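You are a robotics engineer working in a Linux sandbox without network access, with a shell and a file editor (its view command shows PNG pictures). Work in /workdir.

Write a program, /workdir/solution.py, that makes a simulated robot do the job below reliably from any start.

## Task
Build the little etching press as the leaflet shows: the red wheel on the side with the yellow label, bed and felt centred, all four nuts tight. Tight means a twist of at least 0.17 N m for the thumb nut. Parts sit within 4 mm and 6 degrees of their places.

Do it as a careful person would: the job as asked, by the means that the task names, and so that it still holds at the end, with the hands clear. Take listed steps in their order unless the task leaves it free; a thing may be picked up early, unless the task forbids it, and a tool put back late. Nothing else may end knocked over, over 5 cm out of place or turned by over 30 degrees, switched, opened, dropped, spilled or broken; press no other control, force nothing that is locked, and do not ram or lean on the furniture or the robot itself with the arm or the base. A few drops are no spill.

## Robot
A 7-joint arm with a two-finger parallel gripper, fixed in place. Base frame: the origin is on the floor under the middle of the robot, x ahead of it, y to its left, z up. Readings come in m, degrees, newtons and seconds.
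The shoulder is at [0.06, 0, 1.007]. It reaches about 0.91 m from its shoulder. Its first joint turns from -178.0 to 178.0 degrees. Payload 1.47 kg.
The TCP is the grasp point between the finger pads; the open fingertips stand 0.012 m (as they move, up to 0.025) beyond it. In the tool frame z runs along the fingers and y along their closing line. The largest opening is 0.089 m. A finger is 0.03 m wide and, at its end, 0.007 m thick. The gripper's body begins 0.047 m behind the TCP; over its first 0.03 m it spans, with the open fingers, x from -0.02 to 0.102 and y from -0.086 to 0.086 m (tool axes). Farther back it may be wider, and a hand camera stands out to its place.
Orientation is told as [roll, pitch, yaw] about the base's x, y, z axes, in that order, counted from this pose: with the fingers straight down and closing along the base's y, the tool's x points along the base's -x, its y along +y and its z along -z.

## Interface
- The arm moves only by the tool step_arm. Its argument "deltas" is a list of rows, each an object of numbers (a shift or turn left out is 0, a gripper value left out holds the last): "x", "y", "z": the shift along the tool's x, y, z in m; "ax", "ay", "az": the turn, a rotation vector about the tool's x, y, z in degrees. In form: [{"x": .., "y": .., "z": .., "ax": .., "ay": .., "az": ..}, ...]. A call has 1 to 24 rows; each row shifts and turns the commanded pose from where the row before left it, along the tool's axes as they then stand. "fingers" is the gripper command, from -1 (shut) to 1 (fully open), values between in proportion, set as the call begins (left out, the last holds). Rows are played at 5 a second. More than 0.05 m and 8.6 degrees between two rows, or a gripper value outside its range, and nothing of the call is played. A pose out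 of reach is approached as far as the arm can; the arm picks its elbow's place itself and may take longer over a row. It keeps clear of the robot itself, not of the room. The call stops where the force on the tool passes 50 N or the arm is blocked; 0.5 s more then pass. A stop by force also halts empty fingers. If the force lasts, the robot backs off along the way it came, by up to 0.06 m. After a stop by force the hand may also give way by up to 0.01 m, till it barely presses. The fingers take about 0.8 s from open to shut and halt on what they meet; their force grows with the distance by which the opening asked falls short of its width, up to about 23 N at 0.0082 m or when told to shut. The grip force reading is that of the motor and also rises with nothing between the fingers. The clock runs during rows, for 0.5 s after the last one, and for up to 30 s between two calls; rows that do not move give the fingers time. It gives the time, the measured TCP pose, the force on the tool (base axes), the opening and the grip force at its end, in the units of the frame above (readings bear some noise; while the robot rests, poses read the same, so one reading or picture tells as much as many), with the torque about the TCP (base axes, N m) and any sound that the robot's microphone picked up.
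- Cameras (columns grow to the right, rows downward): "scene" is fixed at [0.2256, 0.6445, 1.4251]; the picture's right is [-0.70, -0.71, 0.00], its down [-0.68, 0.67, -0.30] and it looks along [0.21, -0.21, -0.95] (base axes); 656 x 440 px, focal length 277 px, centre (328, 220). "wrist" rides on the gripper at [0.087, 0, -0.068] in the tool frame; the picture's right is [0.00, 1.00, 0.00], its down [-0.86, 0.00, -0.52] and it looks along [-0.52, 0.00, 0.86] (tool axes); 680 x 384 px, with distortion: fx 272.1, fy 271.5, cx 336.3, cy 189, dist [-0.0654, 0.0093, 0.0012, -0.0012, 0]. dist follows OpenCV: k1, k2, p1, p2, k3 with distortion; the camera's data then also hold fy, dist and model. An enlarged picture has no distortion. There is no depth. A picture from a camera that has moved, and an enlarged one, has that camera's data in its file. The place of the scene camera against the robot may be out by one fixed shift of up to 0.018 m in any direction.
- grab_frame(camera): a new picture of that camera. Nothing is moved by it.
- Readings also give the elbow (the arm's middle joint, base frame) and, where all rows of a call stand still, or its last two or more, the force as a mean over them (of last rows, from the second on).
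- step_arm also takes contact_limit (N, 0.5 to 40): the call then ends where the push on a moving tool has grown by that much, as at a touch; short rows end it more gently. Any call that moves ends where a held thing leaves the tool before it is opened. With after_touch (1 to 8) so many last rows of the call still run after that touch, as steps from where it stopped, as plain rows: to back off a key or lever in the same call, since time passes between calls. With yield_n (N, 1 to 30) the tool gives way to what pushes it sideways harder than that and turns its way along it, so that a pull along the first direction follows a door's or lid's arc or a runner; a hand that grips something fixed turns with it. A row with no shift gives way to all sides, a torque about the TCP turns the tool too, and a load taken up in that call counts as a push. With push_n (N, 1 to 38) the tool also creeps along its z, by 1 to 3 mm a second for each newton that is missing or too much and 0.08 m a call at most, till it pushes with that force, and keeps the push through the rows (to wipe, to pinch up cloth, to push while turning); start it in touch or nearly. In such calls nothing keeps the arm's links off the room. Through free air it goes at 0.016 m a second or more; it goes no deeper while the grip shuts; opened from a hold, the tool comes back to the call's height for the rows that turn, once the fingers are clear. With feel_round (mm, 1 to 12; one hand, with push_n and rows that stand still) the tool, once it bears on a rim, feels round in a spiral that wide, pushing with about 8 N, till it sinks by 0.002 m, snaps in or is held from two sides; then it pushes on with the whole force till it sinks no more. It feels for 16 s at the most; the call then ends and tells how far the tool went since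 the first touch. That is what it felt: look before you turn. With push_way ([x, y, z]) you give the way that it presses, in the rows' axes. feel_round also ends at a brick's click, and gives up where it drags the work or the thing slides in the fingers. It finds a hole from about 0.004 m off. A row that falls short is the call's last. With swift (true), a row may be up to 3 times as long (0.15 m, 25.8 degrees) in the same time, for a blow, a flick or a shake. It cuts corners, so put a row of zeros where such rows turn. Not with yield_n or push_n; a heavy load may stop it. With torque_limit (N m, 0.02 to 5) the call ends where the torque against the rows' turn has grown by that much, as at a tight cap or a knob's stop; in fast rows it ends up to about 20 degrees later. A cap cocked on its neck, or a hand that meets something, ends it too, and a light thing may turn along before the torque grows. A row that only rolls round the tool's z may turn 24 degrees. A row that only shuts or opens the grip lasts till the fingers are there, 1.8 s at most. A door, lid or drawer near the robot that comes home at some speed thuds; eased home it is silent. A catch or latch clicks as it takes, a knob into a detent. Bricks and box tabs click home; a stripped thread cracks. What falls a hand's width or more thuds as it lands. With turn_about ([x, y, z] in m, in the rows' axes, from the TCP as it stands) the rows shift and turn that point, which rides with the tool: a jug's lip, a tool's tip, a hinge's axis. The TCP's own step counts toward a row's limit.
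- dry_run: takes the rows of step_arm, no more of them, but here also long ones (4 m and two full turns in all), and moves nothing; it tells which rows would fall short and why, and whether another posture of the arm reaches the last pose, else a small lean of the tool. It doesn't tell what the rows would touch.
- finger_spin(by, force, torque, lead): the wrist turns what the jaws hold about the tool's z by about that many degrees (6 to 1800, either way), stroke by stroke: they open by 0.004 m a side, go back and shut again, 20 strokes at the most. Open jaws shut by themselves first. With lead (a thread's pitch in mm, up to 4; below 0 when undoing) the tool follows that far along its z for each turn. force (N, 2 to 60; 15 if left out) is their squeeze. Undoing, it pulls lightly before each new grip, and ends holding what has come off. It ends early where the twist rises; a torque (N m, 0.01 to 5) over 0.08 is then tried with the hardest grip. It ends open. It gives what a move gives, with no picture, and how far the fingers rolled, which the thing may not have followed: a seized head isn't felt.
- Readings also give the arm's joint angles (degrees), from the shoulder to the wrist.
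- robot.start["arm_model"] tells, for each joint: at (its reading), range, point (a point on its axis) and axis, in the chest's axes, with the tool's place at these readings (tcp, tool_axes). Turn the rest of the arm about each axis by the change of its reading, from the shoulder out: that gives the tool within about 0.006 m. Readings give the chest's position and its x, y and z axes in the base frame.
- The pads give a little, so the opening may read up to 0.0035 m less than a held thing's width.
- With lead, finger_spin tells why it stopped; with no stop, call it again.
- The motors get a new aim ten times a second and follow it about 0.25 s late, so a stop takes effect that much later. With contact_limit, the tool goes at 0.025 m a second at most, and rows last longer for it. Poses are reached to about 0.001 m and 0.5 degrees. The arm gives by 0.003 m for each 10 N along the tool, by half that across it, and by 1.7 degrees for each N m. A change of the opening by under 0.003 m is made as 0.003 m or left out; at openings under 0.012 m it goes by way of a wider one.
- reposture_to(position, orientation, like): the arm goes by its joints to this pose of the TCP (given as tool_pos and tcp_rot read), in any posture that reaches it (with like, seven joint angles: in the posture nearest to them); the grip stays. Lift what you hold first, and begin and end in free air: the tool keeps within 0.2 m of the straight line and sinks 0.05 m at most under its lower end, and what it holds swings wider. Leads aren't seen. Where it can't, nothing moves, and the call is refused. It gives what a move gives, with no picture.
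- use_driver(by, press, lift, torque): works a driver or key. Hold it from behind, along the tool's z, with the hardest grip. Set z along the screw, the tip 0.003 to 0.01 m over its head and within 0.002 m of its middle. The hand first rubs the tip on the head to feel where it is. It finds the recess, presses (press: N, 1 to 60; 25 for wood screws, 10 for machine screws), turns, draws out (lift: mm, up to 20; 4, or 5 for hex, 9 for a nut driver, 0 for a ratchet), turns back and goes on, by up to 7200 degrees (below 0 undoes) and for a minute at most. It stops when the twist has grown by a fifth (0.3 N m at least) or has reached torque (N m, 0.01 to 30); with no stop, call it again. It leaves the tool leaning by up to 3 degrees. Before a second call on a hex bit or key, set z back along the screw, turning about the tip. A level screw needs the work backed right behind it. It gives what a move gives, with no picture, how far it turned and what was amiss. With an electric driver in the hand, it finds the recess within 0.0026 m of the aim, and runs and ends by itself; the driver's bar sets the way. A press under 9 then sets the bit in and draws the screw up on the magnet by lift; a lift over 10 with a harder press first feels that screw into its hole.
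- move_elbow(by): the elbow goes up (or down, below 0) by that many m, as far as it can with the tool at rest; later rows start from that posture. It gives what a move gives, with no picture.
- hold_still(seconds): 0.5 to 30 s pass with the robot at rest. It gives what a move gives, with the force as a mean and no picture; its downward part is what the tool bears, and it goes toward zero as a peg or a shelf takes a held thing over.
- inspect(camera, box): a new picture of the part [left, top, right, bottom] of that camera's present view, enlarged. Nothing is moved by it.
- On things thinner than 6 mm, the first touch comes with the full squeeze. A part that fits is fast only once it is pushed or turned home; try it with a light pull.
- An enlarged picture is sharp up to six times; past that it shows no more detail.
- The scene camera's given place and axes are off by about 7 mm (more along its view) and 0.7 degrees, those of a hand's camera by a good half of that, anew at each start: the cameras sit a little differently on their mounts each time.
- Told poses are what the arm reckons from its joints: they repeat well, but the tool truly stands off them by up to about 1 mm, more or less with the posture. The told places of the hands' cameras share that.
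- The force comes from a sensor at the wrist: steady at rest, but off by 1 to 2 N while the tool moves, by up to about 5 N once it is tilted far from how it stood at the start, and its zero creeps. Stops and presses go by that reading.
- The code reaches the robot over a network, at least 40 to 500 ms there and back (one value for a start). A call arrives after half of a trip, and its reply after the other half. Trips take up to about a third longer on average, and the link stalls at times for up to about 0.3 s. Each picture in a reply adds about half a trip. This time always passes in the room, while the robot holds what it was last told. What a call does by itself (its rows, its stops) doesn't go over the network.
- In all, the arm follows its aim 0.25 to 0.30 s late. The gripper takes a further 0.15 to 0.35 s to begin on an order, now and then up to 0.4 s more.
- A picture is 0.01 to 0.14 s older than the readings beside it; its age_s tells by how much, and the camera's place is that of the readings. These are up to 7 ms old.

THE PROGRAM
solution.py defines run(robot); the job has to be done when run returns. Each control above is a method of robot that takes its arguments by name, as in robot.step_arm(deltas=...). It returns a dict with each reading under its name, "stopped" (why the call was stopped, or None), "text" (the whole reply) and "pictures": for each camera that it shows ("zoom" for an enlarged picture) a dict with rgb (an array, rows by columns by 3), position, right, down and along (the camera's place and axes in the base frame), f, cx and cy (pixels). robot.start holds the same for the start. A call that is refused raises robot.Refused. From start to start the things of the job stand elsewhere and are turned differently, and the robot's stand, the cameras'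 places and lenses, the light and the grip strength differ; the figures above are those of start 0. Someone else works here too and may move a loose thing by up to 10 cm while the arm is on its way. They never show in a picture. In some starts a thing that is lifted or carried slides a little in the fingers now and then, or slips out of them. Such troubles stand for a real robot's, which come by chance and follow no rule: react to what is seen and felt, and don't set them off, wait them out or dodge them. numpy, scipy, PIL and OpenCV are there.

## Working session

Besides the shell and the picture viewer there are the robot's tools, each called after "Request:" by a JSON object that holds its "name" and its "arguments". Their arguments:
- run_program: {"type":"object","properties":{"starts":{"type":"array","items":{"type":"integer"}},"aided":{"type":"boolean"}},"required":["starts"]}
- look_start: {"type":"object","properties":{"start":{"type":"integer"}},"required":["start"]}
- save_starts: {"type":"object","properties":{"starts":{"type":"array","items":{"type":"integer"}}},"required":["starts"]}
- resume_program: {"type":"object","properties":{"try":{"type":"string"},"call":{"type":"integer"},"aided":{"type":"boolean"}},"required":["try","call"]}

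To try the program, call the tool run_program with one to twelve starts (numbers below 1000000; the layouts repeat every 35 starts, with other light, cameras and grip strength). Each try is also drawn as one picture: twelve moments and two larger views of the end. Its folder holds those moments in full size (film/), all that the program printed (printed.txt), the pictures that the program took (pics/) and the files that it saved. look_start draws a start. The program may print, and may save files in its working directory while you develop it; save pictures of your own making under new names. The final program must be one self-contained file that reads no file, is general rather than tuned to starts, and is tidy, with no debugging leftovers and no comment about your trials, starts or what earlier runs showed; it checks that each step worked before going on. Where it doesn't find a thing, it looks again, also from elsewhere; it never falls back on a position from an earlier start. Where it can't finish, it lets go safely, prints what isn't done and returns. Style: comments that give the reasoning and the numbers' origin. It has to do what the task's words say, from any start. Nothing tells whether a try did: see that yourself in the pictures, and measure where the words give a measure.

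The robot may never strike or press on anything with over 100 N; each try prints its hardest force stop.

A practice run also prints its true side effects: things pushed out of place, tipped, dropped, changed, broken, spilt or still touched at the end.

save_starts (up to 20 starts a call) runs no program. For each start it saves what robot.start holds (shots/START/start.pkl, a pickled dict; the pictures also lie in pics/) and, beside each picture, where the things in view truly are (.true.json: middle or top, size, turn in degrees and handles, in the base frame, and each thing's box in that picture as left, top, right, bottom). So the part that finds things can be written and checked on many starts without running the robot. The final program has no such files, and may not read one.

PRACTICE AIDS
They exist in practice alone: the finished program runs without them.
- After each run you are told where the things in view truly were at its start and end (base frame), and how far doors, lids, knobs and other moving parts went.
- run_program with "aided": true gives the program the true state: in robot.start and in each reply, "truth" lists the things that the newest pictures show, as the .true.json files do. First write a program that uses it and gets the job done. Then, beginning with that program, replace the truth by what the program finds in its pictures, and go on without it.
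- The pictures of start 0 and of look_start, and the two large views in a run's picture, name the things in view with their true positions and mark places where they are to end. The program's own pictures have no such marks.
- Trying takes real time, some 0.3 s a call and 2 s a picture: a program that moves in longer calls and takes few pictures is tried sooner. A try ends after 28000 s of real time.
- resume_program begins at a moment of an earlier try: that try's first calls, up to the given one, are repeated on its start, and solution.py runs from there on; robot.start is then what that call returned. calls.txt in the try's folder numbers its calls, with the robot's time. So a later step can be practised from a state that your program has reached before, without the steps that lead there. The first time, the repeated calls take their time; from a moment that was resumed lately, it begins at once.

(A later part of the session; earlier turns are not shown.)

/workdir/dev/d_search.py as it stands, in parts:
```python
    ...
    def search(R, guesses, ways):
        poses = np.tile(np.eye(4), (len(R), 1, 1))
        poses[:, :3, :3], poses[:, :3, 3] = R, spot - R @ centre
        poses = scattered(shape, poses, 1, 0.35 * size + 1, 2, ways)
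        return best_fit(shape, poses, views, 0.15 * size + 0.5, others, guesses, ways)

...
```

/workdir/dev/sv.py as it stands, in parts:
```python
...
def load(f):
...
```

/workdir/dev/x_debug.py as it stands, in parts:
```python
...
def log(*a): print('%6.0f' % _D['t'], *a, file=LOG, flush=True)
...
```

```bash
cd /workdir && cat > dev/t27.py <<'EOF'
import pickle,glob,sys,os,numpy as np
np.set_printoptions(suppress=True,precision=1)
for f in sorted(glob.glob(sys.argv[1]+'/d*.pkl')):
    D=pickle.load(open(f,'rb')); o=os.path.basename(f)
    T={t['name']:t for t in D['truth']}
    for n in sys.argv[2:]:
        if n in T: o+=' | %s %s %s %s'%(n,1000*np.array(T[n]['centre']),T[n]['yaw'],T[n]['tilt'])
    print(o)
EOF
python3 dev/t27.py runs/019_start52 "felt pad" "press bed" "top roller" | tail -32
```

```text
d015_ex_felt.pkl | felt pad [228. 652. 758.] -45.0 0 | press bed [489. 478. 790.] 154.0 0 | top roller [293. 587. 770.] -45.0 0
d016_hand_felt.pkl | felt pad [490. 479. 844.] 154.0 0 | press bed [489. 478. 790.] 154.0 0 | top roller [293. 587. 770.] -45.0 0
d017_ex_felt.pkl | felt pad [488. 480. 794.] 154.0 0 | press bed [489. 478. 790.] 154.0 0 | top roller [293. 587. 770.] -45.0 0
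d018_ex_toproller.pkl | felt pad [488. 480. 794.] 154.0 0 | press bed [489. 478. 790.] 154.0 0 | top roller [293. 587. 770.] -45.0 0
d019_hand_toproller.pkl | felt pad [488. 480. 794.] 154.0 0 | press bed [489. 478. 790.] 154.0 0 | top roller [489. 479. 849.] -26.0 0
d020_ex_toproller.pkl | felt pad [488. 480. 794.] 154.0 0 | press bed [489. 478. 790.] 154.0 0 | top roller [489. 479. 809.] -26.0 1
d022_ex_pressureblock.pkl | felt pad [488. 480. 794.] 154.0 0 | press bed [489. 478. 790.] 154.0 0 | top roller [489. 479. 809.] -26.0 1
d023_hand_pressureblock.pkl | felt pad [488. 480. 794.] 154.0 0 | press bed [489. 478. 790.] 154.0 0 | top roller [489. 479. 809.] -26.0 1
d024_ex_pressureblock.pkl | felt pad [488. 480. 794.] 154.0 0 | press bed [489. 478. 790.] 154.0 0 | top roller [489. 479. 809.] -26.0 2
d025_ex_pressureblock.pkl | felt pad [488. 480. 794.] 154.0 0 | press bed [489. 478. 790.] 154.0 0 | top roller [489. 479. 809.] -26.0 2
d026_hand_pressureblock.pkl | felt pad [488. 480. 794.] 154.0 0 | press bed [489. 478. 790.] 154.0 0 | top roller [489. 479. 809.] -26.0 2
d027_ex_pressureblock.pkl | felt pad [488. 480. 794.] 154.0 0 | press bed [489. 478. 790.] 154.0 0 | top roller [489. 479. 809.] -26.0 7
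d028_ex_yokebar.pkl | felt pad [488. 480. 794.] 154.0 0 | press bed [489. 478. 790.] 154.0 0 | top roller [489. 479. 809.] -26.0 7
d029_hand_yokebar.pkl | felt pad [488. 480. 794.] 154.0 0 | press bed [489. 478. 790.] 154.0 0 | top roller [489. 479. 809.] -26.0 7
d030_ex_yokebar.pkl | felt pad [488. 480. 794.] 154.0 0 | press bed [489. 478. 790.] 154.0 0 | top roller [489. 479. 809.] -26.0 7
d031_ex_yokebar.pkl | felt pad [488. 480. 794.] 154.0 0 | press bed [489. 478. 790.] 154.0 0 | top roller [489. 479. 809.] -26.0 7
d032_hand_yokebar.pkl | felt pad [488. 480. 794.] 154.0 0 | press bed [489. 478. 790.] 154.0 0 | top roller [489. 479. 809.] -26.0 7
d033_ex_yokebar.pkl | felt pad [488. 480. 794.] 154.0 0 | press bed [489. 478. 790.] 154.0 0 | top roller [489. 479. 809.] -26.0 7
d034_ex_thumbnut.pkl | felt pad [488. 480. 794.] 154.0 0 | press bed [489. 478. 790.] 154.0 0 | top roller [489. 479. 809.] -26.0 7
d035_hand_thumbnut.pkl | felt pad [488. 480. 794.] 154.0 0 | press bed [489. 478. 790.] 154.0 0 | top roller [489. 479. 809.] -26.0 7
d036_ex_thumbnut.pkl | felt pad [488. 481. 794.] 155.0 0 | press bed [489. 478. 790.] 154.0 0 | top roller [489. 480. 809.] -25.0 7
d037_ex_thumbnut.pkl | felt pad [488. 481. 794.] 155.0 0 | press bed [489. 478. 790.] 154.0 0 | top roller [489. 480. 809.] -25.0 7
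d038_hand_thumbnut.pkl | felt pad [488. 481. 794.] 155.0 0 | press bed [489. 478. 790.] 154.0 0 | top roller [489. 480. 809.] -25.0 7
d039_ex_thumbnut.pkl | felt pad [488. 481. 794.] 156.0 0 | press bed [489. 478. 790.] 154.0 0 | top roller [489. 480. 809.] -25.0 7
d040_ex_thumbnut.pkl | felt pad [488. 481. 794.] 156.0 0 | press bed [489. 478. 790.] 154.0 0 | top roller [489. 480. 809.] -25.0 7
d041_hand_thumbnut.pkl | felt pad [488. 481. 794.] 156.0 0 | press bed [489. 478. 790.] 154.0 0 | top roller [489. 480. 809.] -25.0 7
d042_ex_thumbnut.pkl | felt pad [489. 482. 794.] 157.0 0 | press bed [489. 478. 790.] 154.0 0 | top roller [489. 480. 809.] -25.0 8
d043_ex_thumbnut.pkl | felt pad [489. 482. 794.] 157.0 0 | press bed [489. 478. 790.] 154.0 0 | top roller [489. 480. 809.] -25.0 8
d044_hand_thumbnut.pkl | felt pad [489. 482. 794.] 157.0 0 | press bed [489. 478. 790.] 154.0 0 | top roller [489. 480. 809.] -25.0 8
d045_ex_thumbnut.pkl | felt pad [489. 482. 794.] 157.0 0 | press bed [489. 478. 790.] 154.0 0 | top roller [489. 480. 809.] -25.0 8
d046_hand_thumbnut.pkl | felt pad [489. 482. 794.] 157.0 0 | press bed [489. 478. 790.] 154.0 0 | top roller [489. 480. 809.] -25.0 8
d047_ex_thumbnut.pkl | felt pad [489. 482. 794.] 157.0 0 | press bed [489. 478. 790.] 154.0 0 | top roller [489. 481. 809.] -25.0 7
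```

```bash
cd /workdir && cat > dev/t28.py <<'EOF'
import pickle,glob,sys,os,numpy as np
np.set_printoptions(suppress=True,precision=1)
def rel(T,n):
    F=T['press frame']; a=np.radians(F['yaw']); R=np.array([[np.cos(a),np.sin(a)],[-np.sin(a),np.cos(a)]])
    d=R@(1000*(np.array(T[n]['centre'])-F['centre'])[:2]); return '(%.1f %.1f %d°)'%(*d,(T[n]['yaw']-F['yaw']+90)%180-90)
for d in sorted(glob.glob(sys.argv[1])):
    fs=sorted(glob.glob(d+'/d*_ex_*.pkl')); Ts=[]
    for f in fs:
        T={t['name']:t for t in pickle.load(open(f,'rb'))['truth']}
        if all(n in T for n in ('press frame','felt pad','press bed','top roller')) and abs(T['top roller']['centre'][2]-.809)<.003 and np.hypot(*(np.array(T['top roller']['centre'])-T['press frame']['centre'])[:2])<.01: Ts.append((f,T))
    if not Ts: continue
    y=[T for f,T in Ts if 'yoke' in f]
    pick=[Ts[0][1]]+y[-1:]+[Ts[-1][1]]
    print(os.path.basename(d),*[n[:4]+' '+' '.join(rel(T,n) for T in pick) for n in ('felt pad','press bed','top roller')],'frame',1000*(np.array(pick[-1]['press frame']['centre'])-pick[0]['press frame']['centre']),pick[-1]['press frame']['yaw']-pick[0]['press frame']['yaw'],sep=' | ')
EOF
python3 dev/t28.py 'runs/01[6-9]_start*'; python3 -c "
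import pickle
D=pickle.load(open('/workdir/runs/019_start52/d047_ex_thumbnut.pkl','rb'))
for t in D['truth'][:4]: print(t)"
```

```text
016_start16 | felt (0.7 0.7 0°) (0.7 0.7 0°) (0.7 0.7 0°) | pres (0.0 0.0 0°) (0.0 0.0 0°) (0.0 0.0 0°) | top  (0.0 0.0 1°) (0.0 0.0 0°) (0.0 0.0 0°) | frame | [0. 0. 0.] | 0.0
016_start18 | felt (0.0 0.0 -1°) (0.0 0.0 -1°) (0.0 0.0 -1°) | pres (0.7 -0.8 0°) (0.7 -0.8 0°) (0.7 -0.8 0°) | top  (-0.1 -1.4 -1°) (-0.1 -1.4 -1°) (-0.9 -2.1 0°) | frame | [0. 0. 0.] | 0.0
016_start2 | felt (2.2 0.1 -1°) (2.2 0.1 -1°) (2.2 0.1 -1°) | pres (0.0 0.0 -1°) (0.0 0.0 -1°) (0.0 0.0 -1°) | top  (0.0 0.0 0°) (0.0 0.0 0°) (0.0 0.0 0°) | frame | [0. 0. 0.] | 0.0
016_start4 | felt (-1.4 -0.1 1°) (-1.4 -0.1 1°) (-1.4 -0.1 1°) | pres (-1.4 -0.1 1°) (-1.4 -0.1 1°) (-2.0 -0.9 0°) | top  (0.6 0.8 0°) (0.6 0.8 0°) (0.6 0.8 0°) | frame | [0. 0. 0.] | 0.0
016_start5 | felt (1.4 0.1 -1°) (1.4 0.1 -1°) (2.1 0.9 0°) | pres (0.7 0.8 -1°) (0.7 0.8 -1°) (0.6 0.8 0°) | top  (-0.1 1.4 -1°) (-0.1 1.4 -1°) (-0.1 1.4 0°) | frame | [0. 0. 0.] | -1.0
016_start7 | felt (0.0 0.0 0°) (0.0 0.0 0°) (0.0 0.0 0°) | pres (0.0 0.0 0°) (0.0 0.0 0°) (0.0 0.0 0°) | top  (-0.7 0.7 0°) (0.7 0.7 0°) (0.7 0.7 0°) | frame | [0. 0. 0.] | 0.0
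016_start8 | felt (0.5 0.8 0°) (1.4 0.3 0°) (1.4 0.3 0°) | pres (0.0 0.0 0°) (0.0 0.0 0°) (0.0 0.0 0°) | top  (-0.5 -0.8 0°) (-0.5 -0.8 0°) (-0.5 -0.8 0°) | frame | [0. 0. 0.] | 0.0
016_start9 | felt (1.4 -0.1 0°) (1.4 -0.1 0°) (2.2 0.6 0°) | pres (0.7 -0.8 0°) (0.7 -0.8 0°) (1.4 -0.1 -1°) | top  (0.8 0.7 0°) (0.8 0.7 0°) (0.8 0.7 0°) | frame | [0. 0. 0.] | 0.0
017_start1 | felt (-0.0 1.4 0°) (-0.0 1.4 0°) (-0.7 0.7 1°) | pres (1.4 0.0 0°) (1.4 0.0 0°) (0.7 -0.7 1°) | top  (0.7 0.7 0°) (0.7 0.7 0°) (0.0 0.0 0°) | frame | [1. 0. 0.] | -1.0
017_start10 | felt (0.9 1.1 1°) (-0.1 1.0 1°) (-0.1 1.0 1°) | pres (0.0 0.0 1°) (0.0 0.0 1°) (0.0 0.0 1°) | top  (0.9 1.1 1°) (0.9 1.1 0°) (0.9 1.1 0°) | frame | [0. 0. 0.] | 0.0
017_start11 | felt (3.0 -0.8 1°) (3.0 -0.8 1°) (3.0 -0.8 1°) | pres (2.2 -0.3 0°) (2.2 -0.3 0°) (2.2 -0.3 0°) | top  (0.0 0.0 0°) (0.0 0.0 0°) (0.0 0.0 0°) | frame | [0. 0. 0.] | 0.0
017_start12 | felt (-1.0 -0.1 0°) (-1.0 -0.1 0°) (-1.0 -0.1 0°) | pres (-1.0 -0.1 0°) (-1.0 -0.1 0°) (-1.0 -0.1 0°) | top  (1.0 0.1 0°) (1.0 0.1 0°) (1.0 0.1 0°) | frame | [0. 0. 0.] | 0.0
017_start15 | felt (0.9 -0.5 0°) (0.9 -0.5 0°) (0.9 -0.5 1°) | pres (0.0 0.0 -1°) (0.0 0.0 -1°) (0.0 0.0 0°) | top  (0.5 0.9 0°) (0.5 0.9 0°) (1.0 1.7 0°) | frame | [0. 0. 0.] | -1.0
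017_start19 | felt (0.8 0.7 1°) (0.8 0.7 1°) (0.8 0.7 1°) | pres (1.4 -0.1 1°) (1.4 -0.1 1°) (1.4 -0.1 1°) | top  (0.1 1.4 1°) (0.1 1.4 1°) (0.1 1.4 1°) | frame | [0. 0. 0.] | 0.0
017_start3 | felt (0.8 -0.6 0°) (0.8 -0.6 0°) (0.8 -0.6 0°) | pres (-0.6 -0.8 0°) (-0.6 -0.8 0°) (-0.6 -0.8 0°) | top  (0.0 0.0 0°) (0.0 0.0 0°) (0.0 0.0 0°) | frame | [0. 0. 0.] | 0.0
017_start8 | felt (0.0 0.0 0°) (0.8 -0.5 0°) (0.8 -0.5 0°) | pres (-1.4 -0.3 0°) (-1.4 -0.3 0°) (-1.4 -0.3 0°) | top  (-0.5 -0.8 0°) (-0.5 -0.8 0°) (-0.5 -0.8 0°) | frame | [0. 0. 0.] | 0.0
019_start15 | felt (-0.9 0.5 0°) (-0.9 0.5 0°) (-0.9 0.5 1°) | pres (0.9 -0.5 0°) (0.9 -0.5 0°) (0.9 -0.5 1°) | top  (0.5 0.9 0°) (0.5 0.9 0°) (0.5 0.9 1°) | frame | [0. 0. 0.] | -1.0
019_start35 | felt (0.7 0.7 0°) (0.7 0.7 0°) | pres (0.7 0.7 0°) (0.7 0.7 0°) | top  (0.7 0.7 0°) (0.7 0.7 0°) | frame | [0. 0. 0.] | 0.0
019_start44 | felt (1.4 -0.1 0°) (1.4 -0.1 0°) (1.5 1.3 0°) | pres (0.8 0.7 0°) (0.8 0.7 0°) (0.8 0.7 -1°) | top  (0.8 0.7 0°) (0.8 0.7 0°) (0.1 1.4 -1°) | frame | [0. 0. 0.] | 0.0
019_start48 | felt (-1.5 -1.4 -1°) (-1.5 -1.4 -1°) (-1.5 -1.4 -1°) | pres (0.0 0.0 -1°) (0.0 0.0 -1°) (0.0 0.0 -1°) | top  (-0.7 0.7 0°) (-0.7 0.7 0°) (-0.7 0.7 0°) | frame | [0. 0. 0.] | 0.0
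019_start49 | felt (-0.0 -1.4 0°) (-0.0 -1.4 0°) (-0.7 -0.7 0°) | pres (0.7 -0.7 0°) (0.7 -0.7 0°) (0.0 0.0 0°) | top  (0.0 0.0 0°) (0.0 0.0 0°) (0.0 0.0 0°) | frame | [0. 0. 0.] | 0.0
019_start52 | felt (-1.3 0.5 0°) (-1.3 0.5 0°) (-1.3 2.7 3°) | pres (0.4 -0.9 0°) (0.4 -0.9 0°) (0.4 -0.9 0°) | top  (0.0 0.0 0°) (0.0 0.0 0°) (-0.9 1.8 1°) | frame | [0. 0. 0.] | 0.0
019_start54 | felt (0.8 0.7 1°) (0.8 0.7 1°) (0.1 1.4 1°) | pres (-1.4 0.1 0°) (-1.4 0.1 0°) (-2.2 -0.6 0°) | top  (0.0 0.0 1°) (0.0 0.0 1°) (-0.8 -0.7 1°) | frame | [1. 0. 0.] | 0.0
{'name': 'press frame', 'centre': [0.489, 0.479, 0.795], 'size': [0.19, 0.092, 0.109], 'yaw': -26.0, 'tilt': 0, 'foot_top_z': [0.74, 0.849]}
{'name': 'drive roller', 'centre': [0.484, 0.469, 0.774], 'size': [0.054, 0.116, 0.054], 'yaw': -26.0, 'tilt': 8, 'foot_top_z': [0.744, 0.804]}
{'name': 'press bed', 'centre': [0.489, 0.478, 0.79], 'size': [0.17, 0.054, 0.006], 'yaw': 154.0, 'tilt': 0, 'foot_top_z': [0.787, 0.793]}
{'name': 'felt pad', 'centre': [0.489, 0.482, 0.794], 'size': [0.11, 0.052, 0.003], 'yaw': 157.0, 'tilt': 0, 'foot_top_z': [0.793, 0.796]}
```

```bash
cd /workdir && grep spin runs/019_start52/log.txt | cut -c1-230 | head -20; grep spin runs/019_start49/log.txt | cut -c1-230 | head -10; cat runs/019_start52/printed.txt | tail -5
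```

```text
   913    spin 360 0.2  F[ 26.6  36.4 136.1] up[-0. -0. -1.] yaw -47.3 [ 60.1  53.3 -25.9  55.9  21.4  74.8 111.3] ['fingers rolled: 360.0']
   985    spin 1800 0.2  F[ 26.5  36.6 132.9] up[ 0.   -0.01 -1.  ] yaw -96.4 [ 56.6  52.6 -18.8  55.7  15.2  74.  162.9] ['fingers rolled: 1120.0']
  1047    spin 1800 0.2 the twist at the wrist rose to the torque asked for F[ 25.3  36.2 130.5] up[ 0. -0. -1.] yaw 17.3 [46.1 50.8  1.9 57.4 -1.8 71.9 56.4] ['fingers rolled: 685.0']
  1061    spin 30 0.25 the twist at the wrist rose to the torque asked for F[ 25.2  36.3 130.4] up[ 0. -0. -1.] yaw 14.2 [46.3 50.7  1.4 57.5 -1.3 71.8 59.3] ['fingers rolled: 1.0']
  1147    spin 360 0.2  F[-27.3 -37.4 137.2] up[-0.    0.01 -1.  ] yaw -44.7 [ 55.   29.6  -6.7  91.8   4.3  58.6 117.4] ['fingers rolled: 360.0']
  1219    spin 1800 0.2  F[-27.3 -36.8 133.8] up[-0.01  0.01 -1.  ] yaw -88.0 [ 57.8  29.9 -10.1  92.3   6.7  57.8 159.1] ['fingers rolled: 1120.0']
  1281    spin 1800 0.2 the twist at the wrist rose to the torque asked for F[-27.7 -37.3 132.3] up[ 0.01  0.01 -1.  ] yaw 33.7 [41.1 30.  10.7 92.6 -6.7 57.5 46. ] ['fingers rolled: 684.0']
  1295    spin 30 0.25 the twist at the wrist rose to the torque asked for F[-27.7 -37.3 132.4] up[ 0.01  0.01 -1.  ] yaw 31.5 [41.5 30.  10.3 92.5 -6.6 57.5 48.1] ['fingers rolled: 1.0']
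  1379    spin 360 0.2  F[ 26.2 -37.2 136.7] up[-0.01 -0.   -1.  ] yaw -50.1 [ 49.6  33.2  -6.3  86.1   4.3  61.1 117.9] ['fingers rolled: 360.0']
  1450    spin 1800 0.2  F[ 26.2 -37.4 133.9] up[-0.01 -0.   -1.  ] yaw -92.3 [ 54.5  33.9 -12.8  86.1   8.6  61.2 157.5] ['fingers rolled: 1120.0']
  1513    spin 1800 0.2 the twist at the wrist rose to the torque asked for F[ 25.7 -37.3 133.1] up[-0.   -0.01 -1.  ] yaw 21.9 [39.6 33.9  7.  85.5 -4.7 61.6 51.5] ['fingers rolled: 684.0']
  1526    spin 30 0.25 the twist at the wrist rose to the torque asked for F[ 25.9 -37.3 133. ] up[-0.   -0.01 -1.  ] yaw 18.7 [39.9 33.8  6.5 85.7 -4.2 61.4 54.3] ['fingers rolled: 1.0']
  1672    spin 360 0.2  F[-27.4  36.6 135.6] up[-0.01 -0.   -1.  ] yaw -43.5 [ 54.6  46.4  -5.8  64.3   4.9  69.6 118.1] ['fingers rolled: 360.0']
  1743    spin 1800 0.2  F[-27.1  36.9 133.1] up[-0.01 -0.   -1.  ] yaw -85.8 [ 59.2  47.8 -14.   63.3  11.6  70.7 157.2] ['fingers rolled: 1120.0']
  1807    spin 1800 0.2 the twist at the wrist rose to the torque asked for F[-27.4  36.9 131.1] up[ 0.   -0.01 -1.  ] yaw 34.7 [47.4 47.   6.6 64.2 -5.3 69.4 44.8] ['fingers rolled: 684.0']
  1820    spin 30 0.25 the twist at the wrist rose to the torque asked for F[-27.1  37.1 131. ] up[ 0. -0. -1.] yaw 32.5 [47.6 47.   6.3 64.2 -4.9 69.3 46.8] ['fingers rolled: 1.0']
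  1041    spin 360 0.2  F[ 27.5  37.9 136.6] up[ 0.  0. -1.] yaw -106.5 [ 77.8  37.4 -23.4  82.6  15.8  63.3 111.1] ['fingers rolled: 360.0']
  1112    spin 1800 0.2  F[ 27.5  37.3 134.1] up[-0.01  0.01 -1.  ] yaw -156.4 [ 70.5  36.1 -13.5  82.8   9.6  62.5 164.3] ['fingers rolled: 1120.0']
  1174    spin 1800 0.2 the twist at the wrist rose to the torque asked for F[ 27.7  37.6 132.2] up[ 0. -0. -1.] yaw -38.0 [53.2 35.8  9.9 83.2 -6.7 61.6 55.4] ['fingers rolled: 684.0']
  1181    spin 30 0.25  F[ 27.5  37.7 132.1] up[ 0. -0. -1.] yaw -67.8 [57.1 35.5  4.7 83.3 -3.1 61.4 83.1] ['fingers rolled: 30.0']
  1268    spin 360 0.2  F[-26.5 -36.5 137.2] up[ 0.01 -0.   -1.  ] yaw -113.1 [ 53.3  21.9   1.4 103.7  -0.8  54.1 120.9] ['fingers rolled: 360.0']
  1340    spin 1800 0.2  F[-26.6 -36.9 134.1] up[-0.01 -0.   -1.  ] yaw -152.8 [ 56.7  22.9  -2.5 102.4   1.   55.4 159.3] ['fingers rolled: 1120.0']
  1402    spin 1800 0.2 the twist at the wrist rose to the torque asked for F[-26.5 -36.8 133.6] up[ 0.01 -0.01 -1.  ] yaw -38.1 [ 41.4  22.9  15.  103.6  -7.7  54.1  50.5] ['fingers rolled: 684.0']
  1415    spin 30 0.25 the twist at the wrist rose to the torque asked for F[-26.4 -37.  133.5] up[ 0.01 -0.01 -1.  ] yaw -40.0 [ 41.6  22.9  14.7 103.6  -7.6  54.1  52.3] ['fingers rolled: 1.0']
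  1494    spin 360 0.2  F[ 28.1 -36.6 136.9] up[-0. -0. -1.] yaw -113.0 [ 54.7  32.7  -1.1  86.7   0.7  60.9 119.2] ['fingers rolled: 360.0']
  1564    spin 1800 0.2  F[ 27.8 -36.9 133.1] up[-0.  0. -1.] yaw -154.4 [ 60.9  33.   -9.2  87.4   6.   60.2 157.5] ['fingers rolled: 1120.0']
The press is built.
```

```bash
cd /workdir && sed -n '/seat 4 felt 1/,$p' runs/019_start41/log.txt | cut -c1-220 | head -50; ls runs/019_start41/film
```

```text
   399 == seat 4 felt 1 cpu 123
   414   examine felt 0.66 moved [0.1 0.  0.6] F[-302.4 -101.5   16.4] up[ 0. -0.  1.] yaw 176.7 err [ 0.5 -0.3  0.1] true tilt 0 yaw -48.0 frame [0. 0. 0.] -0.00 pic 15
   414   plan felt 4 c6.1 w52 tip[57.5  0.  -4.9] lean 0 0 lift 6
   433   grip 52.2 off [ 0.63 -0.57  0.13] F [0.  0.2 0.2] j [ 84.4  40.8   8.6  92.2  -7.7  47.4 -36. ]
   443   in hand [ 8.82 -0.    7.15] [ 0.05 17.41  0.01] 0.21 err [ 52.  -31.3  25.8] true tilt 121 yaw 177.0 goal [-0.   -0.21  0.  ] pic 16
   443   PLACE FAILED
   443   plan felt 4 None
   443   plan felt 12 None
   443   plan felt 12 None
   443   plan felt 12 None
   443   plan felt 12 None
   443   plan felt 12 None
   443   plan felt 12 None
   443 MISHAP in set_down : no place was found for the felt
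   467     update top roller 0.41 [200. 477. 761.] up [-0. -0.  1.]
   467     missing [] pic 18
   467   plan felt 4 None
   467   plan felt 12 None
   467   plan felt 12 None
   467   plan felt 12 None
   467   plan felt 12 None
   467   plan felt 12 None
   467   plan felt 12 None
   467 MISHAP in set_down : no place was found for the felt
   500     missing [] pic 20
   500   plan felt 4 None
   500   plan felt 12 None
   500   plan felt 12 None
   500   plan felt 12 None
   500   plan felt 12 None
   500   plan felt 12 None
   500   plan felt 12 None
   500 MISHAP in set_down : no place was found for the felt
   524     missing [] pic 22
   524   plan felt 4 None
   524   plan felt 12 None
   524   plan felt 12 None
   524   plan felt 12 None
   524   plan felt 12 None
   524   plan felt 12 None
   524   plan felt 12 None
   524 MISHAP in set_down : no place was found for the felt
   549     missing [] pic 24
   549   plan felt 4 None
   549   plan felt 12 None
   549   plan felt 12 None
   549   plan felt 12 None
   549   plan felt 12 None
   549   plan felt 12 None
   549   plan felt 12 None
00_0s.png
01_24s.png
02_51s.png
03_115s.png
04_148s.png
05_199s.png
06_251s.png
07_310s.png
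08_390s.png
09_520s.png
10_648s.png
11_775s.png
```

```bash
cd /workdir && python3 -c "
import cv2,numpy as np
a=[cv2.imread('runs/019_start41/'+f) for f in ('o015_ex_felt.jpg','o016_hand_felt.jpg')]
print([x.shape for x in a])
b=cv2.imread('runs/019_start41/film/09_520s.png'); print(b.shape)
b=cv2.resize(b,(680,384))
cv2.imwrite('m.png',np.vstack([a[0],np.hstack([a[1],b])]))"; python3 dev/t27.py runs/019_start41 "felt pad" "top roller" | head -22; sed -n '/^14[0-9] /p;/^15[0-9] /p' runs/019_start41/calls.txt | head -0; awk '$2>410 && $2<446' runs/019_start41/calls.txt
```

```text
[(385, 1360, 3), (385, 680, 3)]
(400, 640, 3)
d002_survey.pkl | felt pad [ 84. 569. 758.] -48.0 0 | top roller [146. 501. 770.] -48.0 0
d003_ex_bearing.pkl | felt pad [ 84. 569. 758.] -48.0 0 | top roller [146. 501. 770.] -48.0 0
d004_hand_bearing.pkl | felt pad [ 84. 569. 758.] -48.0 0 | top roller [146. 501. 770.] -48.0 0
d005_ex_bearing.pkl | felt pad [ 84. 569. 758.] -48.0 0 | top roller [146. 501. 770.] -48.0 0
d006_ex_bearing.pkl | felt pad [ 84. 569. 758.] -48.0 0 | top roller [146. 501. 770.] -48.0 0
d007_hand_bearing.pkl | felt pad [ 84. 569. 758.] -48.0 0 | top roller [146. 501. 770.] -48.0 0
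d008_ex_bearing.pkl | felt pad [ 84. 569. 758.] -48.0 0 | top roller [146. 501. 770.] -48.0 0
d009_ex_driveroller.pkl | felt pad [ 84. 569. 758.] -48.0 0 | top roller [146. 501. 770.] -48.0 0
d010_hand_driveroller.pkl | felt pad [ 84. 569. 758.] -48.0 0 | top roller [146. 501. 770.] -48.0 0
d011_ex_driveroller.pkl | felt pad [ 84. 569. 758.] -48.0 0 | top roller [146. 501. 770.] -48.0 0
d012_ex_bed.pkl | felt pad [ 84. 569. 758.] -48.0 0 | top roller [146. 501. 770.] -48.0 0
d013_hand_bed.pkl | felt pad [ 84. 569. 758.] -48.0 0 | top roller [146. 501. 770.] -48.0 0
d014_ex_bed.pkl | felt pad [ 84. 569. 758.] -48.0 0 | top roller [146. 501. 770.] -48.0 0
d015_ex_felt.pkl | felt pad [ 84. 569. 758.] -48.0 0 | top roller [146. 501. 770.] -48.0 0
d016_hand_felt.pkl | felt pad [313. 465. 811.] 177.0 121 | top roller [200. 477. 761.] -48.0 7
d017_mishap.pkl | felt pad [313. 465. 811.] 177.0 121 | top roller [200. 477. 761.] -48.0 7
d018_update.pkl | felt pad [304. 461. 916.] -155.0 121 | top roller [200. 477. 761.] -48.0 7
d019_mishap.pkl | felt pad [304. 461. 916.] -155.0 121 | top roller [200. 477. 761.] -48.0 7
d020_update.pkl | felt pad [291. 473. 916.] -174.0 121 | top roller [200. 477. 761.] -48.0 7
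d021_mishap.pkl | felt pad [291. 473. 916.] -174.0 121 | top roller [200. 477. 761.] -48.0 7
d022_update.pkl | felt pad [282. 473. 916.] -159.0 120 | top roller [200. 477. 761.] -48.0 7
d023_mishap.pkl | felt pad [282. 473. 916.] -159.0 120 | top roller [200. 477. 761.] -48.0 7
180 410.5 s step_arm
181 413.7 s step_arm
182 413.9 s inspect
183 422.2 s step_arm
184 425.7 s step_arm
185 425.9 s inspect
186 426.8 s step_arm
187 429.5 s step_arm
188 431.8 s step_arm
189 433.4 s step_arm
190 435.1 s step_arm
191 440.8 s step_arm
192 442.7 s step_arm
193 442.8 s inspectTraceback (most recent call last):
  File "<string>", line 7, in <module>
    cv2.imwrite('m.png',np.vstack([a[0],np.hstack([a[1],b])]))
                                        ~~~~~~~~~^^^^^^^^^^
    return _nx.concatenate(arrs, 1, dtype=dtype, casting=casting)
           ~~~~~~~~~~~~~~~^^^^^^^^^^^^^^^^^^^^^^^^^^^^^^^^^^^^^^^
ValueError: all the input array dimensions except for the concatenation axis must match exactly, but along dimension 0, the array at index 0 has size 385 and the array at index 1 has size 384
```

View /workdir/m.png

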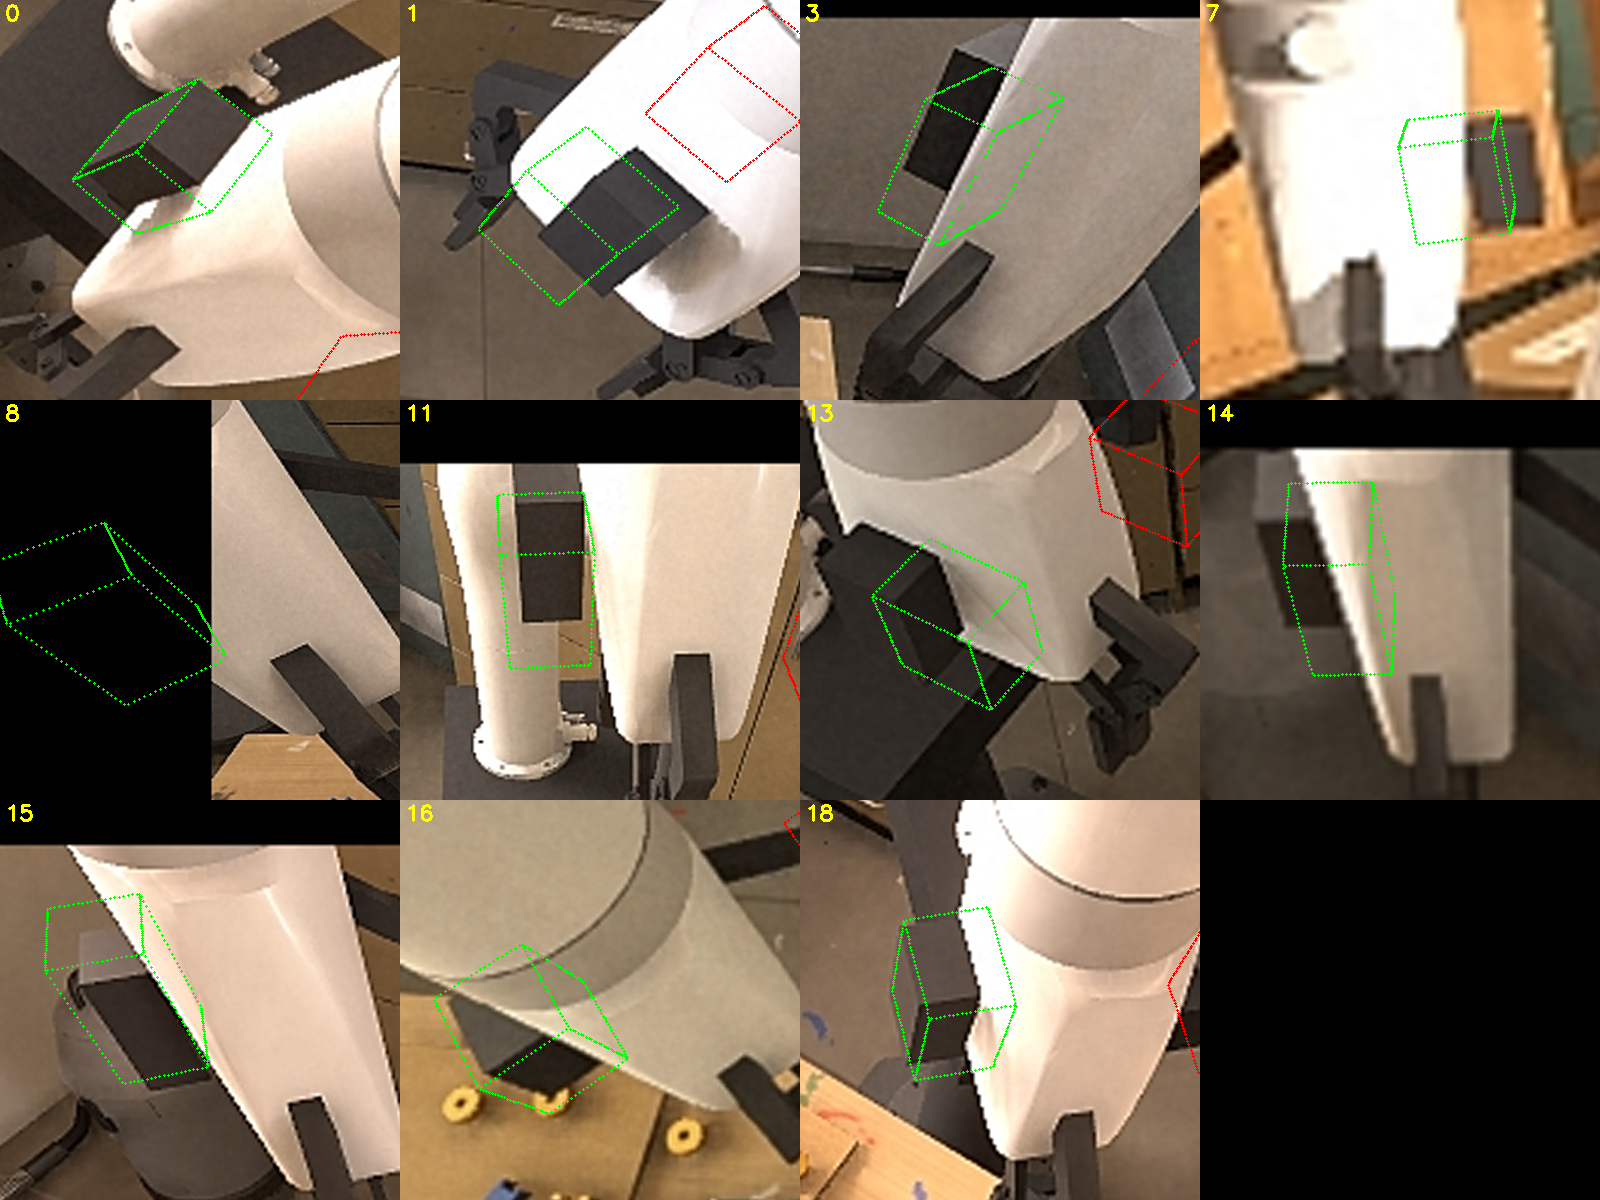

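```bash
cd /workdir && python3 -c "
import cv2,numpy as np
a=[cv2.imread('runs/019_start41/'+f) for f in ('o015_ex_felt.jpg','o016_hand_felt.jpg')]
b=cv2.imread('runs/019_start41/film/09_520s.png')
b=cv2.resize(b,(680,385))
cv2.imwrite('m.png',np.vstack([a[0],np.hstack([a[1],b])]))"
```

```text
(no output)
```

View /workdir/m.png

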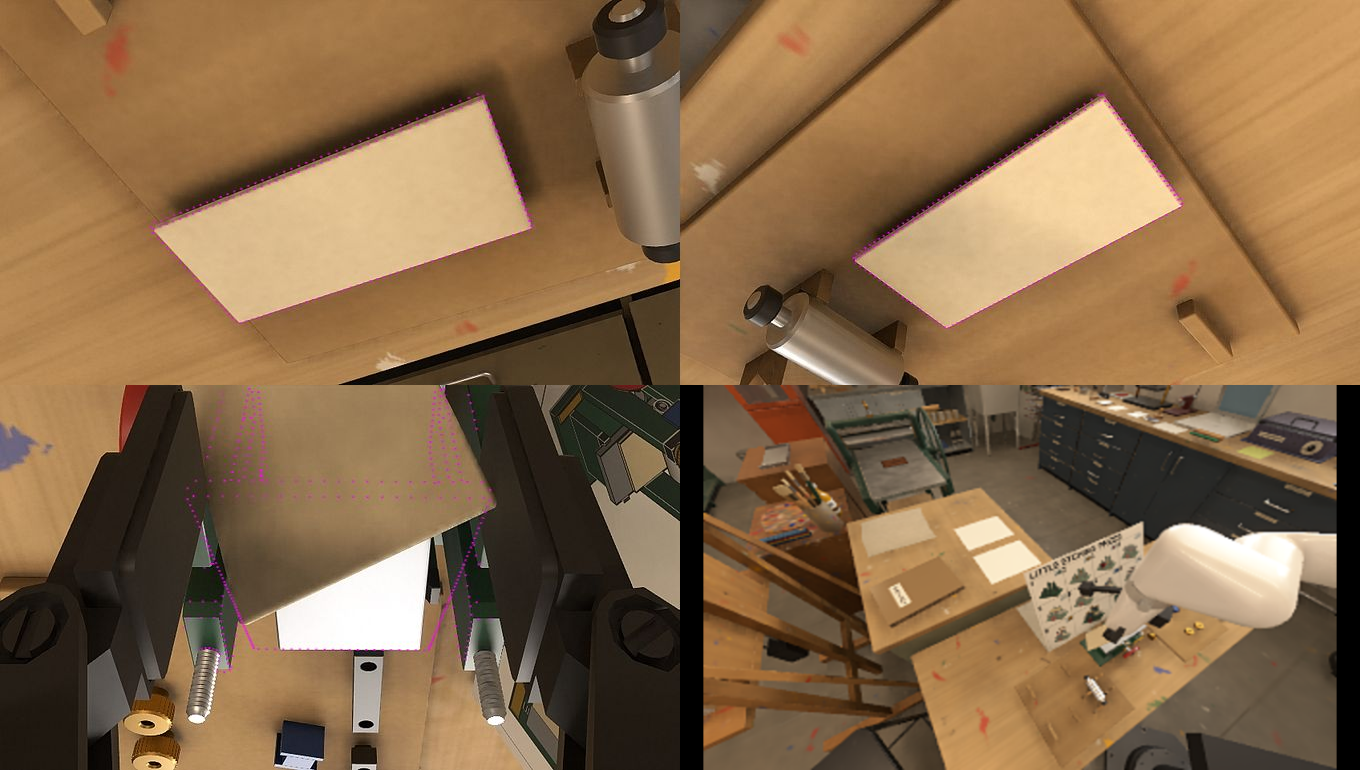

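```bash
cd /workdir && cat > dev/t29.py <<'EOF'
import glob,re,collections,sys
S=collections.defaultdict(list)
for f in sorted(glob.glob(sys.argv[1]+'/log.txt')):
    name=None
    for l in open(f):
        m=re.search(r' plan (.*?) \d+ ',l)
        if m: name=m.group(1)
        m=re.search(r'in hand \[.*?\] \[.*?\] (\d\.\d\d)(.*)',l)
        if m: S[name].append((float(m.group(1)),f.split('/')[1],l.strip()[:170]))
for n,L in S.items():
    L.sort(); print(n,len(L),'median',L[len(L)//2][0])
    for x in L[:4]: print('   ',x[1],x[2])
EOF
python3 dev/t29.py 'runs/01[4-9]_start*'; grep -h -B3 -A3 "PLACE FAILED" runs/019_start48/log.txt | cut -c1-220;  sed -n '/seat 4 felt 1/,/seat 4 felt 3/p' runs/019_start44/log.txt | cut -c1-200 | head -30
```

```text
bearing 67 median 0.74
    016_start7 129   in hand [-0.02  0.01 -0.65] [-0.02 -0.49  0.01] 0.61 err [-0.3 -0.5  0.1] true tilt 0 yaw 137.0 goal [-0.51 -0.36  0.  ] pic 4
    016_start16 220   in hand [0.01 0.   1.19] [ 0.15  0.9  -0.02] 0.62 err [-0.2 -0.  -1.5] true tilt 1 yaw -41.0 goal [0.03 0.32 0.  ] pic 7
    019_start35 124   in hand [-0.02  0.03 -1.14] [0.09 0.33 0.02] 0.63 err [-1.2  0.8  0.8] true tilt 1 yaw -47.0 goal [ 0.57 -0.15 -0.  ] pic 4
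    016_start7 208   in hand [-0.02 -0.   -1.  ] [-0.03 -0.64  0.01] 0.64 err [-0. -0.  0.] true tilt 0 yaw 137.0 goal [-0.23 -0.19  0.  ] pic 7
drive roller 31 median 0.7
    014_start14 337   in hand [ 0.01  0.01 -0.33] [0.   0.34 0.09] 0.60 err [-0.5  0.7  0.1] true tilt 0 yaw 47.0 goal [ 0.19 -0.02 -0.  ] pic 12
    016_start9 310   in hand [-0.08  0.09 -0.07] [-0.02  0.37  0.03] 0.62 err [ 0.2 -0.2  0.7] true tilt 15 yaw -41.0 goal [-0.28  0.14 -0.01] pic 10
    017_start1 277   in hand [0.   0.02 0.01] [ 0.    0.07 -0.12] 0.62 err [ 0.6 -0.3  0.7] true tilt 0 yaw -46.0 goal [ 0.09 -0.19 -0.  ] pic 10
    019_start35 342   in hand [-0.34  0.06 -0.95] [ 0.01 -0.77  0.  ] 0.62 err [0.4 0.3 0.6] true tilt 1 yaw 133.0 goal [ 0.3  -0.09  0.  ] pic 13
bed 35 median 0.72
    019_start41 369   in hand [-0.02  0.11  0.5 ] [-0.28 -0.54  0.11] 0.60 err [ 0.4 -0.6 -1.8] true tilt 1 yaw 135.0 goal [-0.13 -0.41 -0.  ] pic 13
    014_start17 379   in hand [-2.22 -0.05  1.82] [ 0.3  -0.05 -0.11] 0.61 err [ 2.1 -1.3 -1.7] true tilt 1 yaw 154.0 goal [-0.06 -0.26  0.  ] pic 13
    014_start1 390   in hand [-0.02 -0.05  1.22] [ 0.07 -0.88 -0.02] 0.67 err [ 1.2  0.2 -1.3] true tilt 0 yaw -46.0 goal [-0.16  0.11 -0.  ] pic 15
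    016_start4 487   in hand [-0.03 -0.11  0.7 ] [ 0.04 -0.85 -0.  ] 0.67 err [-0.2 -0.6 -1.1] true tilt 1 yaw 130.0 goal [-0.12 -0.57 -0.  ] pic 16
felt 36 median 0.72
    019_start41 443   in hand [ 8.82 -0.    7.15] [ 0.05 17.41  0.01] 0.21 err [ 52.  -31.3  25.8] true tilt 121 yaw 177.0 goal [-0.   -0.21  0.  ] pic 16
    015_start11 125   in hand [-0.1   0.07 -0.14] [-0.31 -0.33  0.11] 0.39 err [ 1.3  0.3 -0.5] true tilt 1 yaw 180.0 goal [0. 0. 0.] pic 4
    019_start44 591   in hand [-0.05 -0.1   0.1 ] [ 0.41 -0.16  0.  ] 0.45 err [ 0.9 -0.5 -1.4] true tilt 180 yaw 139.0 goal [-0.66 -0.37  0.  ] pic 19
    017_start19 663   in hand [-0.01 -0.04  0.76] [ 0.14 -1.26 -0.02] 0.51 err [ 1.1  0.5 -2.1] true tilt 0 yaw -40.0 goal [-0.18  0.06 -0.  ] pic 24
top roller 37 median 0.77
    019_start35 540   in hand [0.04 0.04 0.82] [0.01 0.35 0.03] 0.58 err [-0.7 -0.  -0.7] true tilt 8 yaw -45.0 goal [0. 0. 0.] pic 20
    014_start3 468   in hand [0.06 0.04 0.39] [-0.08 -0.39  0.05] 0.59 err [-1.6 -0.8 -1.3] true tilt 8 yaw 135.0 goal [0. 0. 0.] pic 17
    019_start35 864   in hand [0.   0.07 0.59] [ 0.  -0.   0.1] 0.59 err [-0.6 -0.5 -0.4] true tilt 7 yaw -45.0 goal [0. 0. 0.] pic 36
    017_start1 559   in hand [-0.05 -0.03  0.08] [ 0.    0.55 -0.06] 0.60 err [0.9 0.3 0.5] true tilt 52 yaw -47.0 goal [-0.26  0.1   0.  ] pic 21
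pressure block 65 median 0.72
    014_start6 694   in hand [-0.01 -0.01 -0.4 ] [ 0.02  0.45 -0.02] 0.42 err [-0.5  0.9 -0.3] true tilt 0 yaw 135.0 goal [0.06 0.38 0.  ] pic 29
    014_start3 774   in hand [-0.01  0.01 -0.38] [-0.05 -1.65  0.02] 0.47 err [-1.4  0.3 -0.5] true tilt 3 yaw 131.0 goal [-0.02  0.32  0.  ] pic 29
    014_start6 626   in hand [-0.01 -0.02 -0.83] [ 0.04  0.62 -0.02] 0.47 err [-0.7  0.8 -0.1] true tilt 1 yaw 135.0 goal [ 0.35 -0.3   0.  ] pic 26
    019_start44 746   in hand [-0.02  0.01 -0.97] [0.06 1.01 0.  ] 0.50 err [0.5 0.5 0.1] true tilt 1 yaw 139.0 goal [-0.12 -0.46  0.  ] pic 26
yoke bar 54 median 0.78
    017_start1 852   in hand [-0.02  0.   -0.49] [-0.13  2.99  0.01] 0.51 err [1.4 0.  0.2] true tilt 0 yaw -46.0 goal [0.24 0.33 0.  ] pic 34
    017_start1 783   in hand [-0.03 -0.   -0.63] [-0.17  3.74  0.02] 0.57 err [1.1 0.3 0.5] true tilt 1 yaw -47.0 goal [-0.07  0.37 -0.  ] pic 31
    014_start14 914   in hand [-0.02  0.04  0.44] [-0.04  0.54 -0.  ] 0.68 err [-0.7  0.8 -0.2] true tilt 0 yaw 47.0 goal [ 0.47 -0.05  0.  ] pic 37
    016_start7 812   in hand [-0.04 -0.01 -0.6 ] [ 0.15  1.86 -0.01] 0.69 err [-0.  -0.5 -0.1] true tilt 0 yaw -43.0 goal [0.01 0.18 0.  ] pic 32
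thumb nut 116 median 0.76
    016_start7 1295   in hand [ 0.01  0.03 -0.24] [ 0.2  -0.29  0.  ] 0.50 err [ 0.4 -0.5 -0.2] true tilt 0 yaw -29.0 goal [0.08 0.24 0.  ] pic 41
    016_start7 876   in hand [ 0.    0.04 -0.35] [ 0.22 -0.58  0.  ] 0.51 err [ 0.  -0.9 -0.2] true tilt 0 yaw 19.0 goal [-0.09  0.01  0.  ] pic 35
    016_start16 1364   in hand [0.   0.   0.14] [ 0.02  0.14 -0.  ] 0.52 err [-0.  -0.4 -1.3] true tilt 0 yaw 31.0 goal [ 0.07 -0.03  0.  ] pic 43
    016_start16 940   in hand [-0.01  0.   -0.45] [ 0.08  0.29 -0.  ] 0.52 err [-0.1 -0.1 -0.3] true tilt 0 yaw -77.0 goal [-0. -0.  0.] pic 37
   818   plan pressure block 60 c4.8 w24 tip[ 0.  -1.8  9. ] lean 30 37 lift 0
   841   grip 24.1 off [0.66 0.03 0.04] F [ 0.  -0.6 -0.2] j [ 35.7  42.1 -16.6  89.4  21.6  80.   11.5]
   850   in hand [ 0.98 -0.   -5.27] [  0.08 -66.76  -0.08] 0.69 err [ 0.6 -0.8 -2.3] true tilt 22 yaw -149.0 goal [0. 0. 0.] pic 31
   850   PLACE FAILED
   850   plan pressure block 60 None
   850   plan pressure block 60 None
   850   plan pressure block 60 None
   553 == seat 4 felt 1 cpu 195
   563   examine felt 0.56 moved [0.4 0.6 0.7] F[-239.7  -64.9   58. ] up[ 0.87  0.01 -0.49] yaw 174.1 err [ 0.9  0.8 -0.6] true tilt 120 yaw 133.0 frame [0. 0. 0.] -0.00 pic 18
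   563   plan felt 4 c11.1 w52 tip[-45.1   0.   -4.4] lean 3 59 lift 6
   581   grip 52.2 off [-0.35  0.32 -0.21] F [0.3 0.5 0.7] j [ 89.2  34.1  -5.1  87.8   1.2  56.3 -53.6]
   591   in hand [-0.05 -0.1   0.1 ] [ 0.41 -0.16  0.  ] 0.45 err [ 0.9 -0.5 -1.4] true tilt 180 yaw 139.0 goal [-0.66 -0.37  0.  ] pic 19
   598      play 1.5  F [1.4 0.8 1.2] M [-0.1  -0.04  0.12] F[ 0.7 -0.1 61.6] up[-0.  0. -1.] yaw 179.7
   598   lowered, left 0.0
   605 == seat 4 felt 2 cpu 199
   620   examine felt 0.60 moved [ 1.5 -1.9 -0.5] F[ 2.4 -0.3 52. ] up[-0.   -0.06  1.  ] yaw -0.2 err [ 1.5 -0.5 -0.4] true tilt 180 yaw 139.0 frame [0.05 0.02 0.02] 0.04 pic 20
   620 == seat 5 top roller 1 cpu 201
   630   examine top roller 0.64 moved [ 0.6 -0.1  1. ] F[-242.7  -60.5   20.3] up[ 0.04 -0.   -1.  ] yaw 0.5 err [ 0.6  0.8 -0.5] true tilt 7 yaw -41.0 frame [0. 0. 0.] -0.00 pic 21
   630   plan top roller 48 c4.4 w26 tip[0.  4.5 4. ] lean 17 7 lift 0
   656   grip 25.5 off [-0.47 -0.65 -0.76] F [0.2 0.4 0.1] j [103.6  50.5 -17.4  76.   -3.1  59.5  43. ]
   664   in hand [-0.05  0.03 -0.21] [-0.02  0.49  0.03] 0.68 err [ 0.8 -0.  -0.3] true tilt 22 yaw -41.0 goal [0.01 0.32 0.  ] pic 22
   674      play 1.5  F [ 0.6  0.9 -1.3] M [-0.01  0.    0.  ] F[-0.  -0.1 68.4] up[-0.  0. -1.] yaw 0.1
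   674   lowered, left -0.1
   681 == seat 5 top roller 2 cpu 205
   693   examine top roller 0.61 moved [0.4 0.5 0.2] F[ 0.1  0.8 68.7] up[-0. -0.  1.] yaw -0.3 err [ 0.5  0.8 -0.1] true tilt 22 yaw -41.0 frame [-0.1  -0.15  0.01] -0.02 pic 23
   705   slab bed F[ 0.7  0.9 46.2] up[-0.  0.  1.] yaw 179.9 err [ 1.4  0.4 -0.6] true tilt 0 yaw 139.0
   705   slab felt F[ 1.5 -0.2 52. ] up[-0.   -0.06  1.  ] yaw -0.1 err [ 1.2  0.  -0.5] true tilt 180 yaw 139.0
   705 == seat 6 pressure block 1 cpu 209
   720   examine pressure block 0.81 moved [ 0.4  0.3 -0.6] F[275.8 -65.2   7.2] up[0. 0. 1.] yaw -116.9 err [ 0.6  0.4 -0.6] true tilt 0 yaw 22.0 frame [0. 0. 0.] -0.00 pic 25
   720   plan pressure block 2 c2.2 w17 tip[-0.   0.   8.3] lean 0 0 lift 0
   737   grip 17.0 off [-0.1  -0.88  0.23] F [ 0.4  0.  -0.1] j [ 60.7  29.1 -27.7 114.9  20.2  40.5  -1.3]
   746   in hand [-0.02  0.01 -0.97] [0.06 1.01 0.  ] 0.50 err [0.5 0.5 0.1] true tilt 1 yaw 139.0 goal [-0.12 -0.46  0.  ] pic 26
   754      play 1.5  F [-1.4  1.9  1. ] M [0.06 0.11 0.  ] F[-1.2 36.3 78.6] up[ 0.01 -0.    1.  ] yaw 0.2
   754   lowered, left 1.1
   757 == seat 6 pressure block 2 cpu 212
   772   examine pressure block 0.79 moved [-0.2 -0.  -0.2] F[ 0.1 37.  76.3] up[0. 0. 1.] yaw -0.5 err [0.5 0.  0.5] true tilt 0 yaw 139.0 frame [-0.19 -0.19  0.01] 0.02 pic 27
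   772 == seat 7 pressure block 1 cpu 214
```

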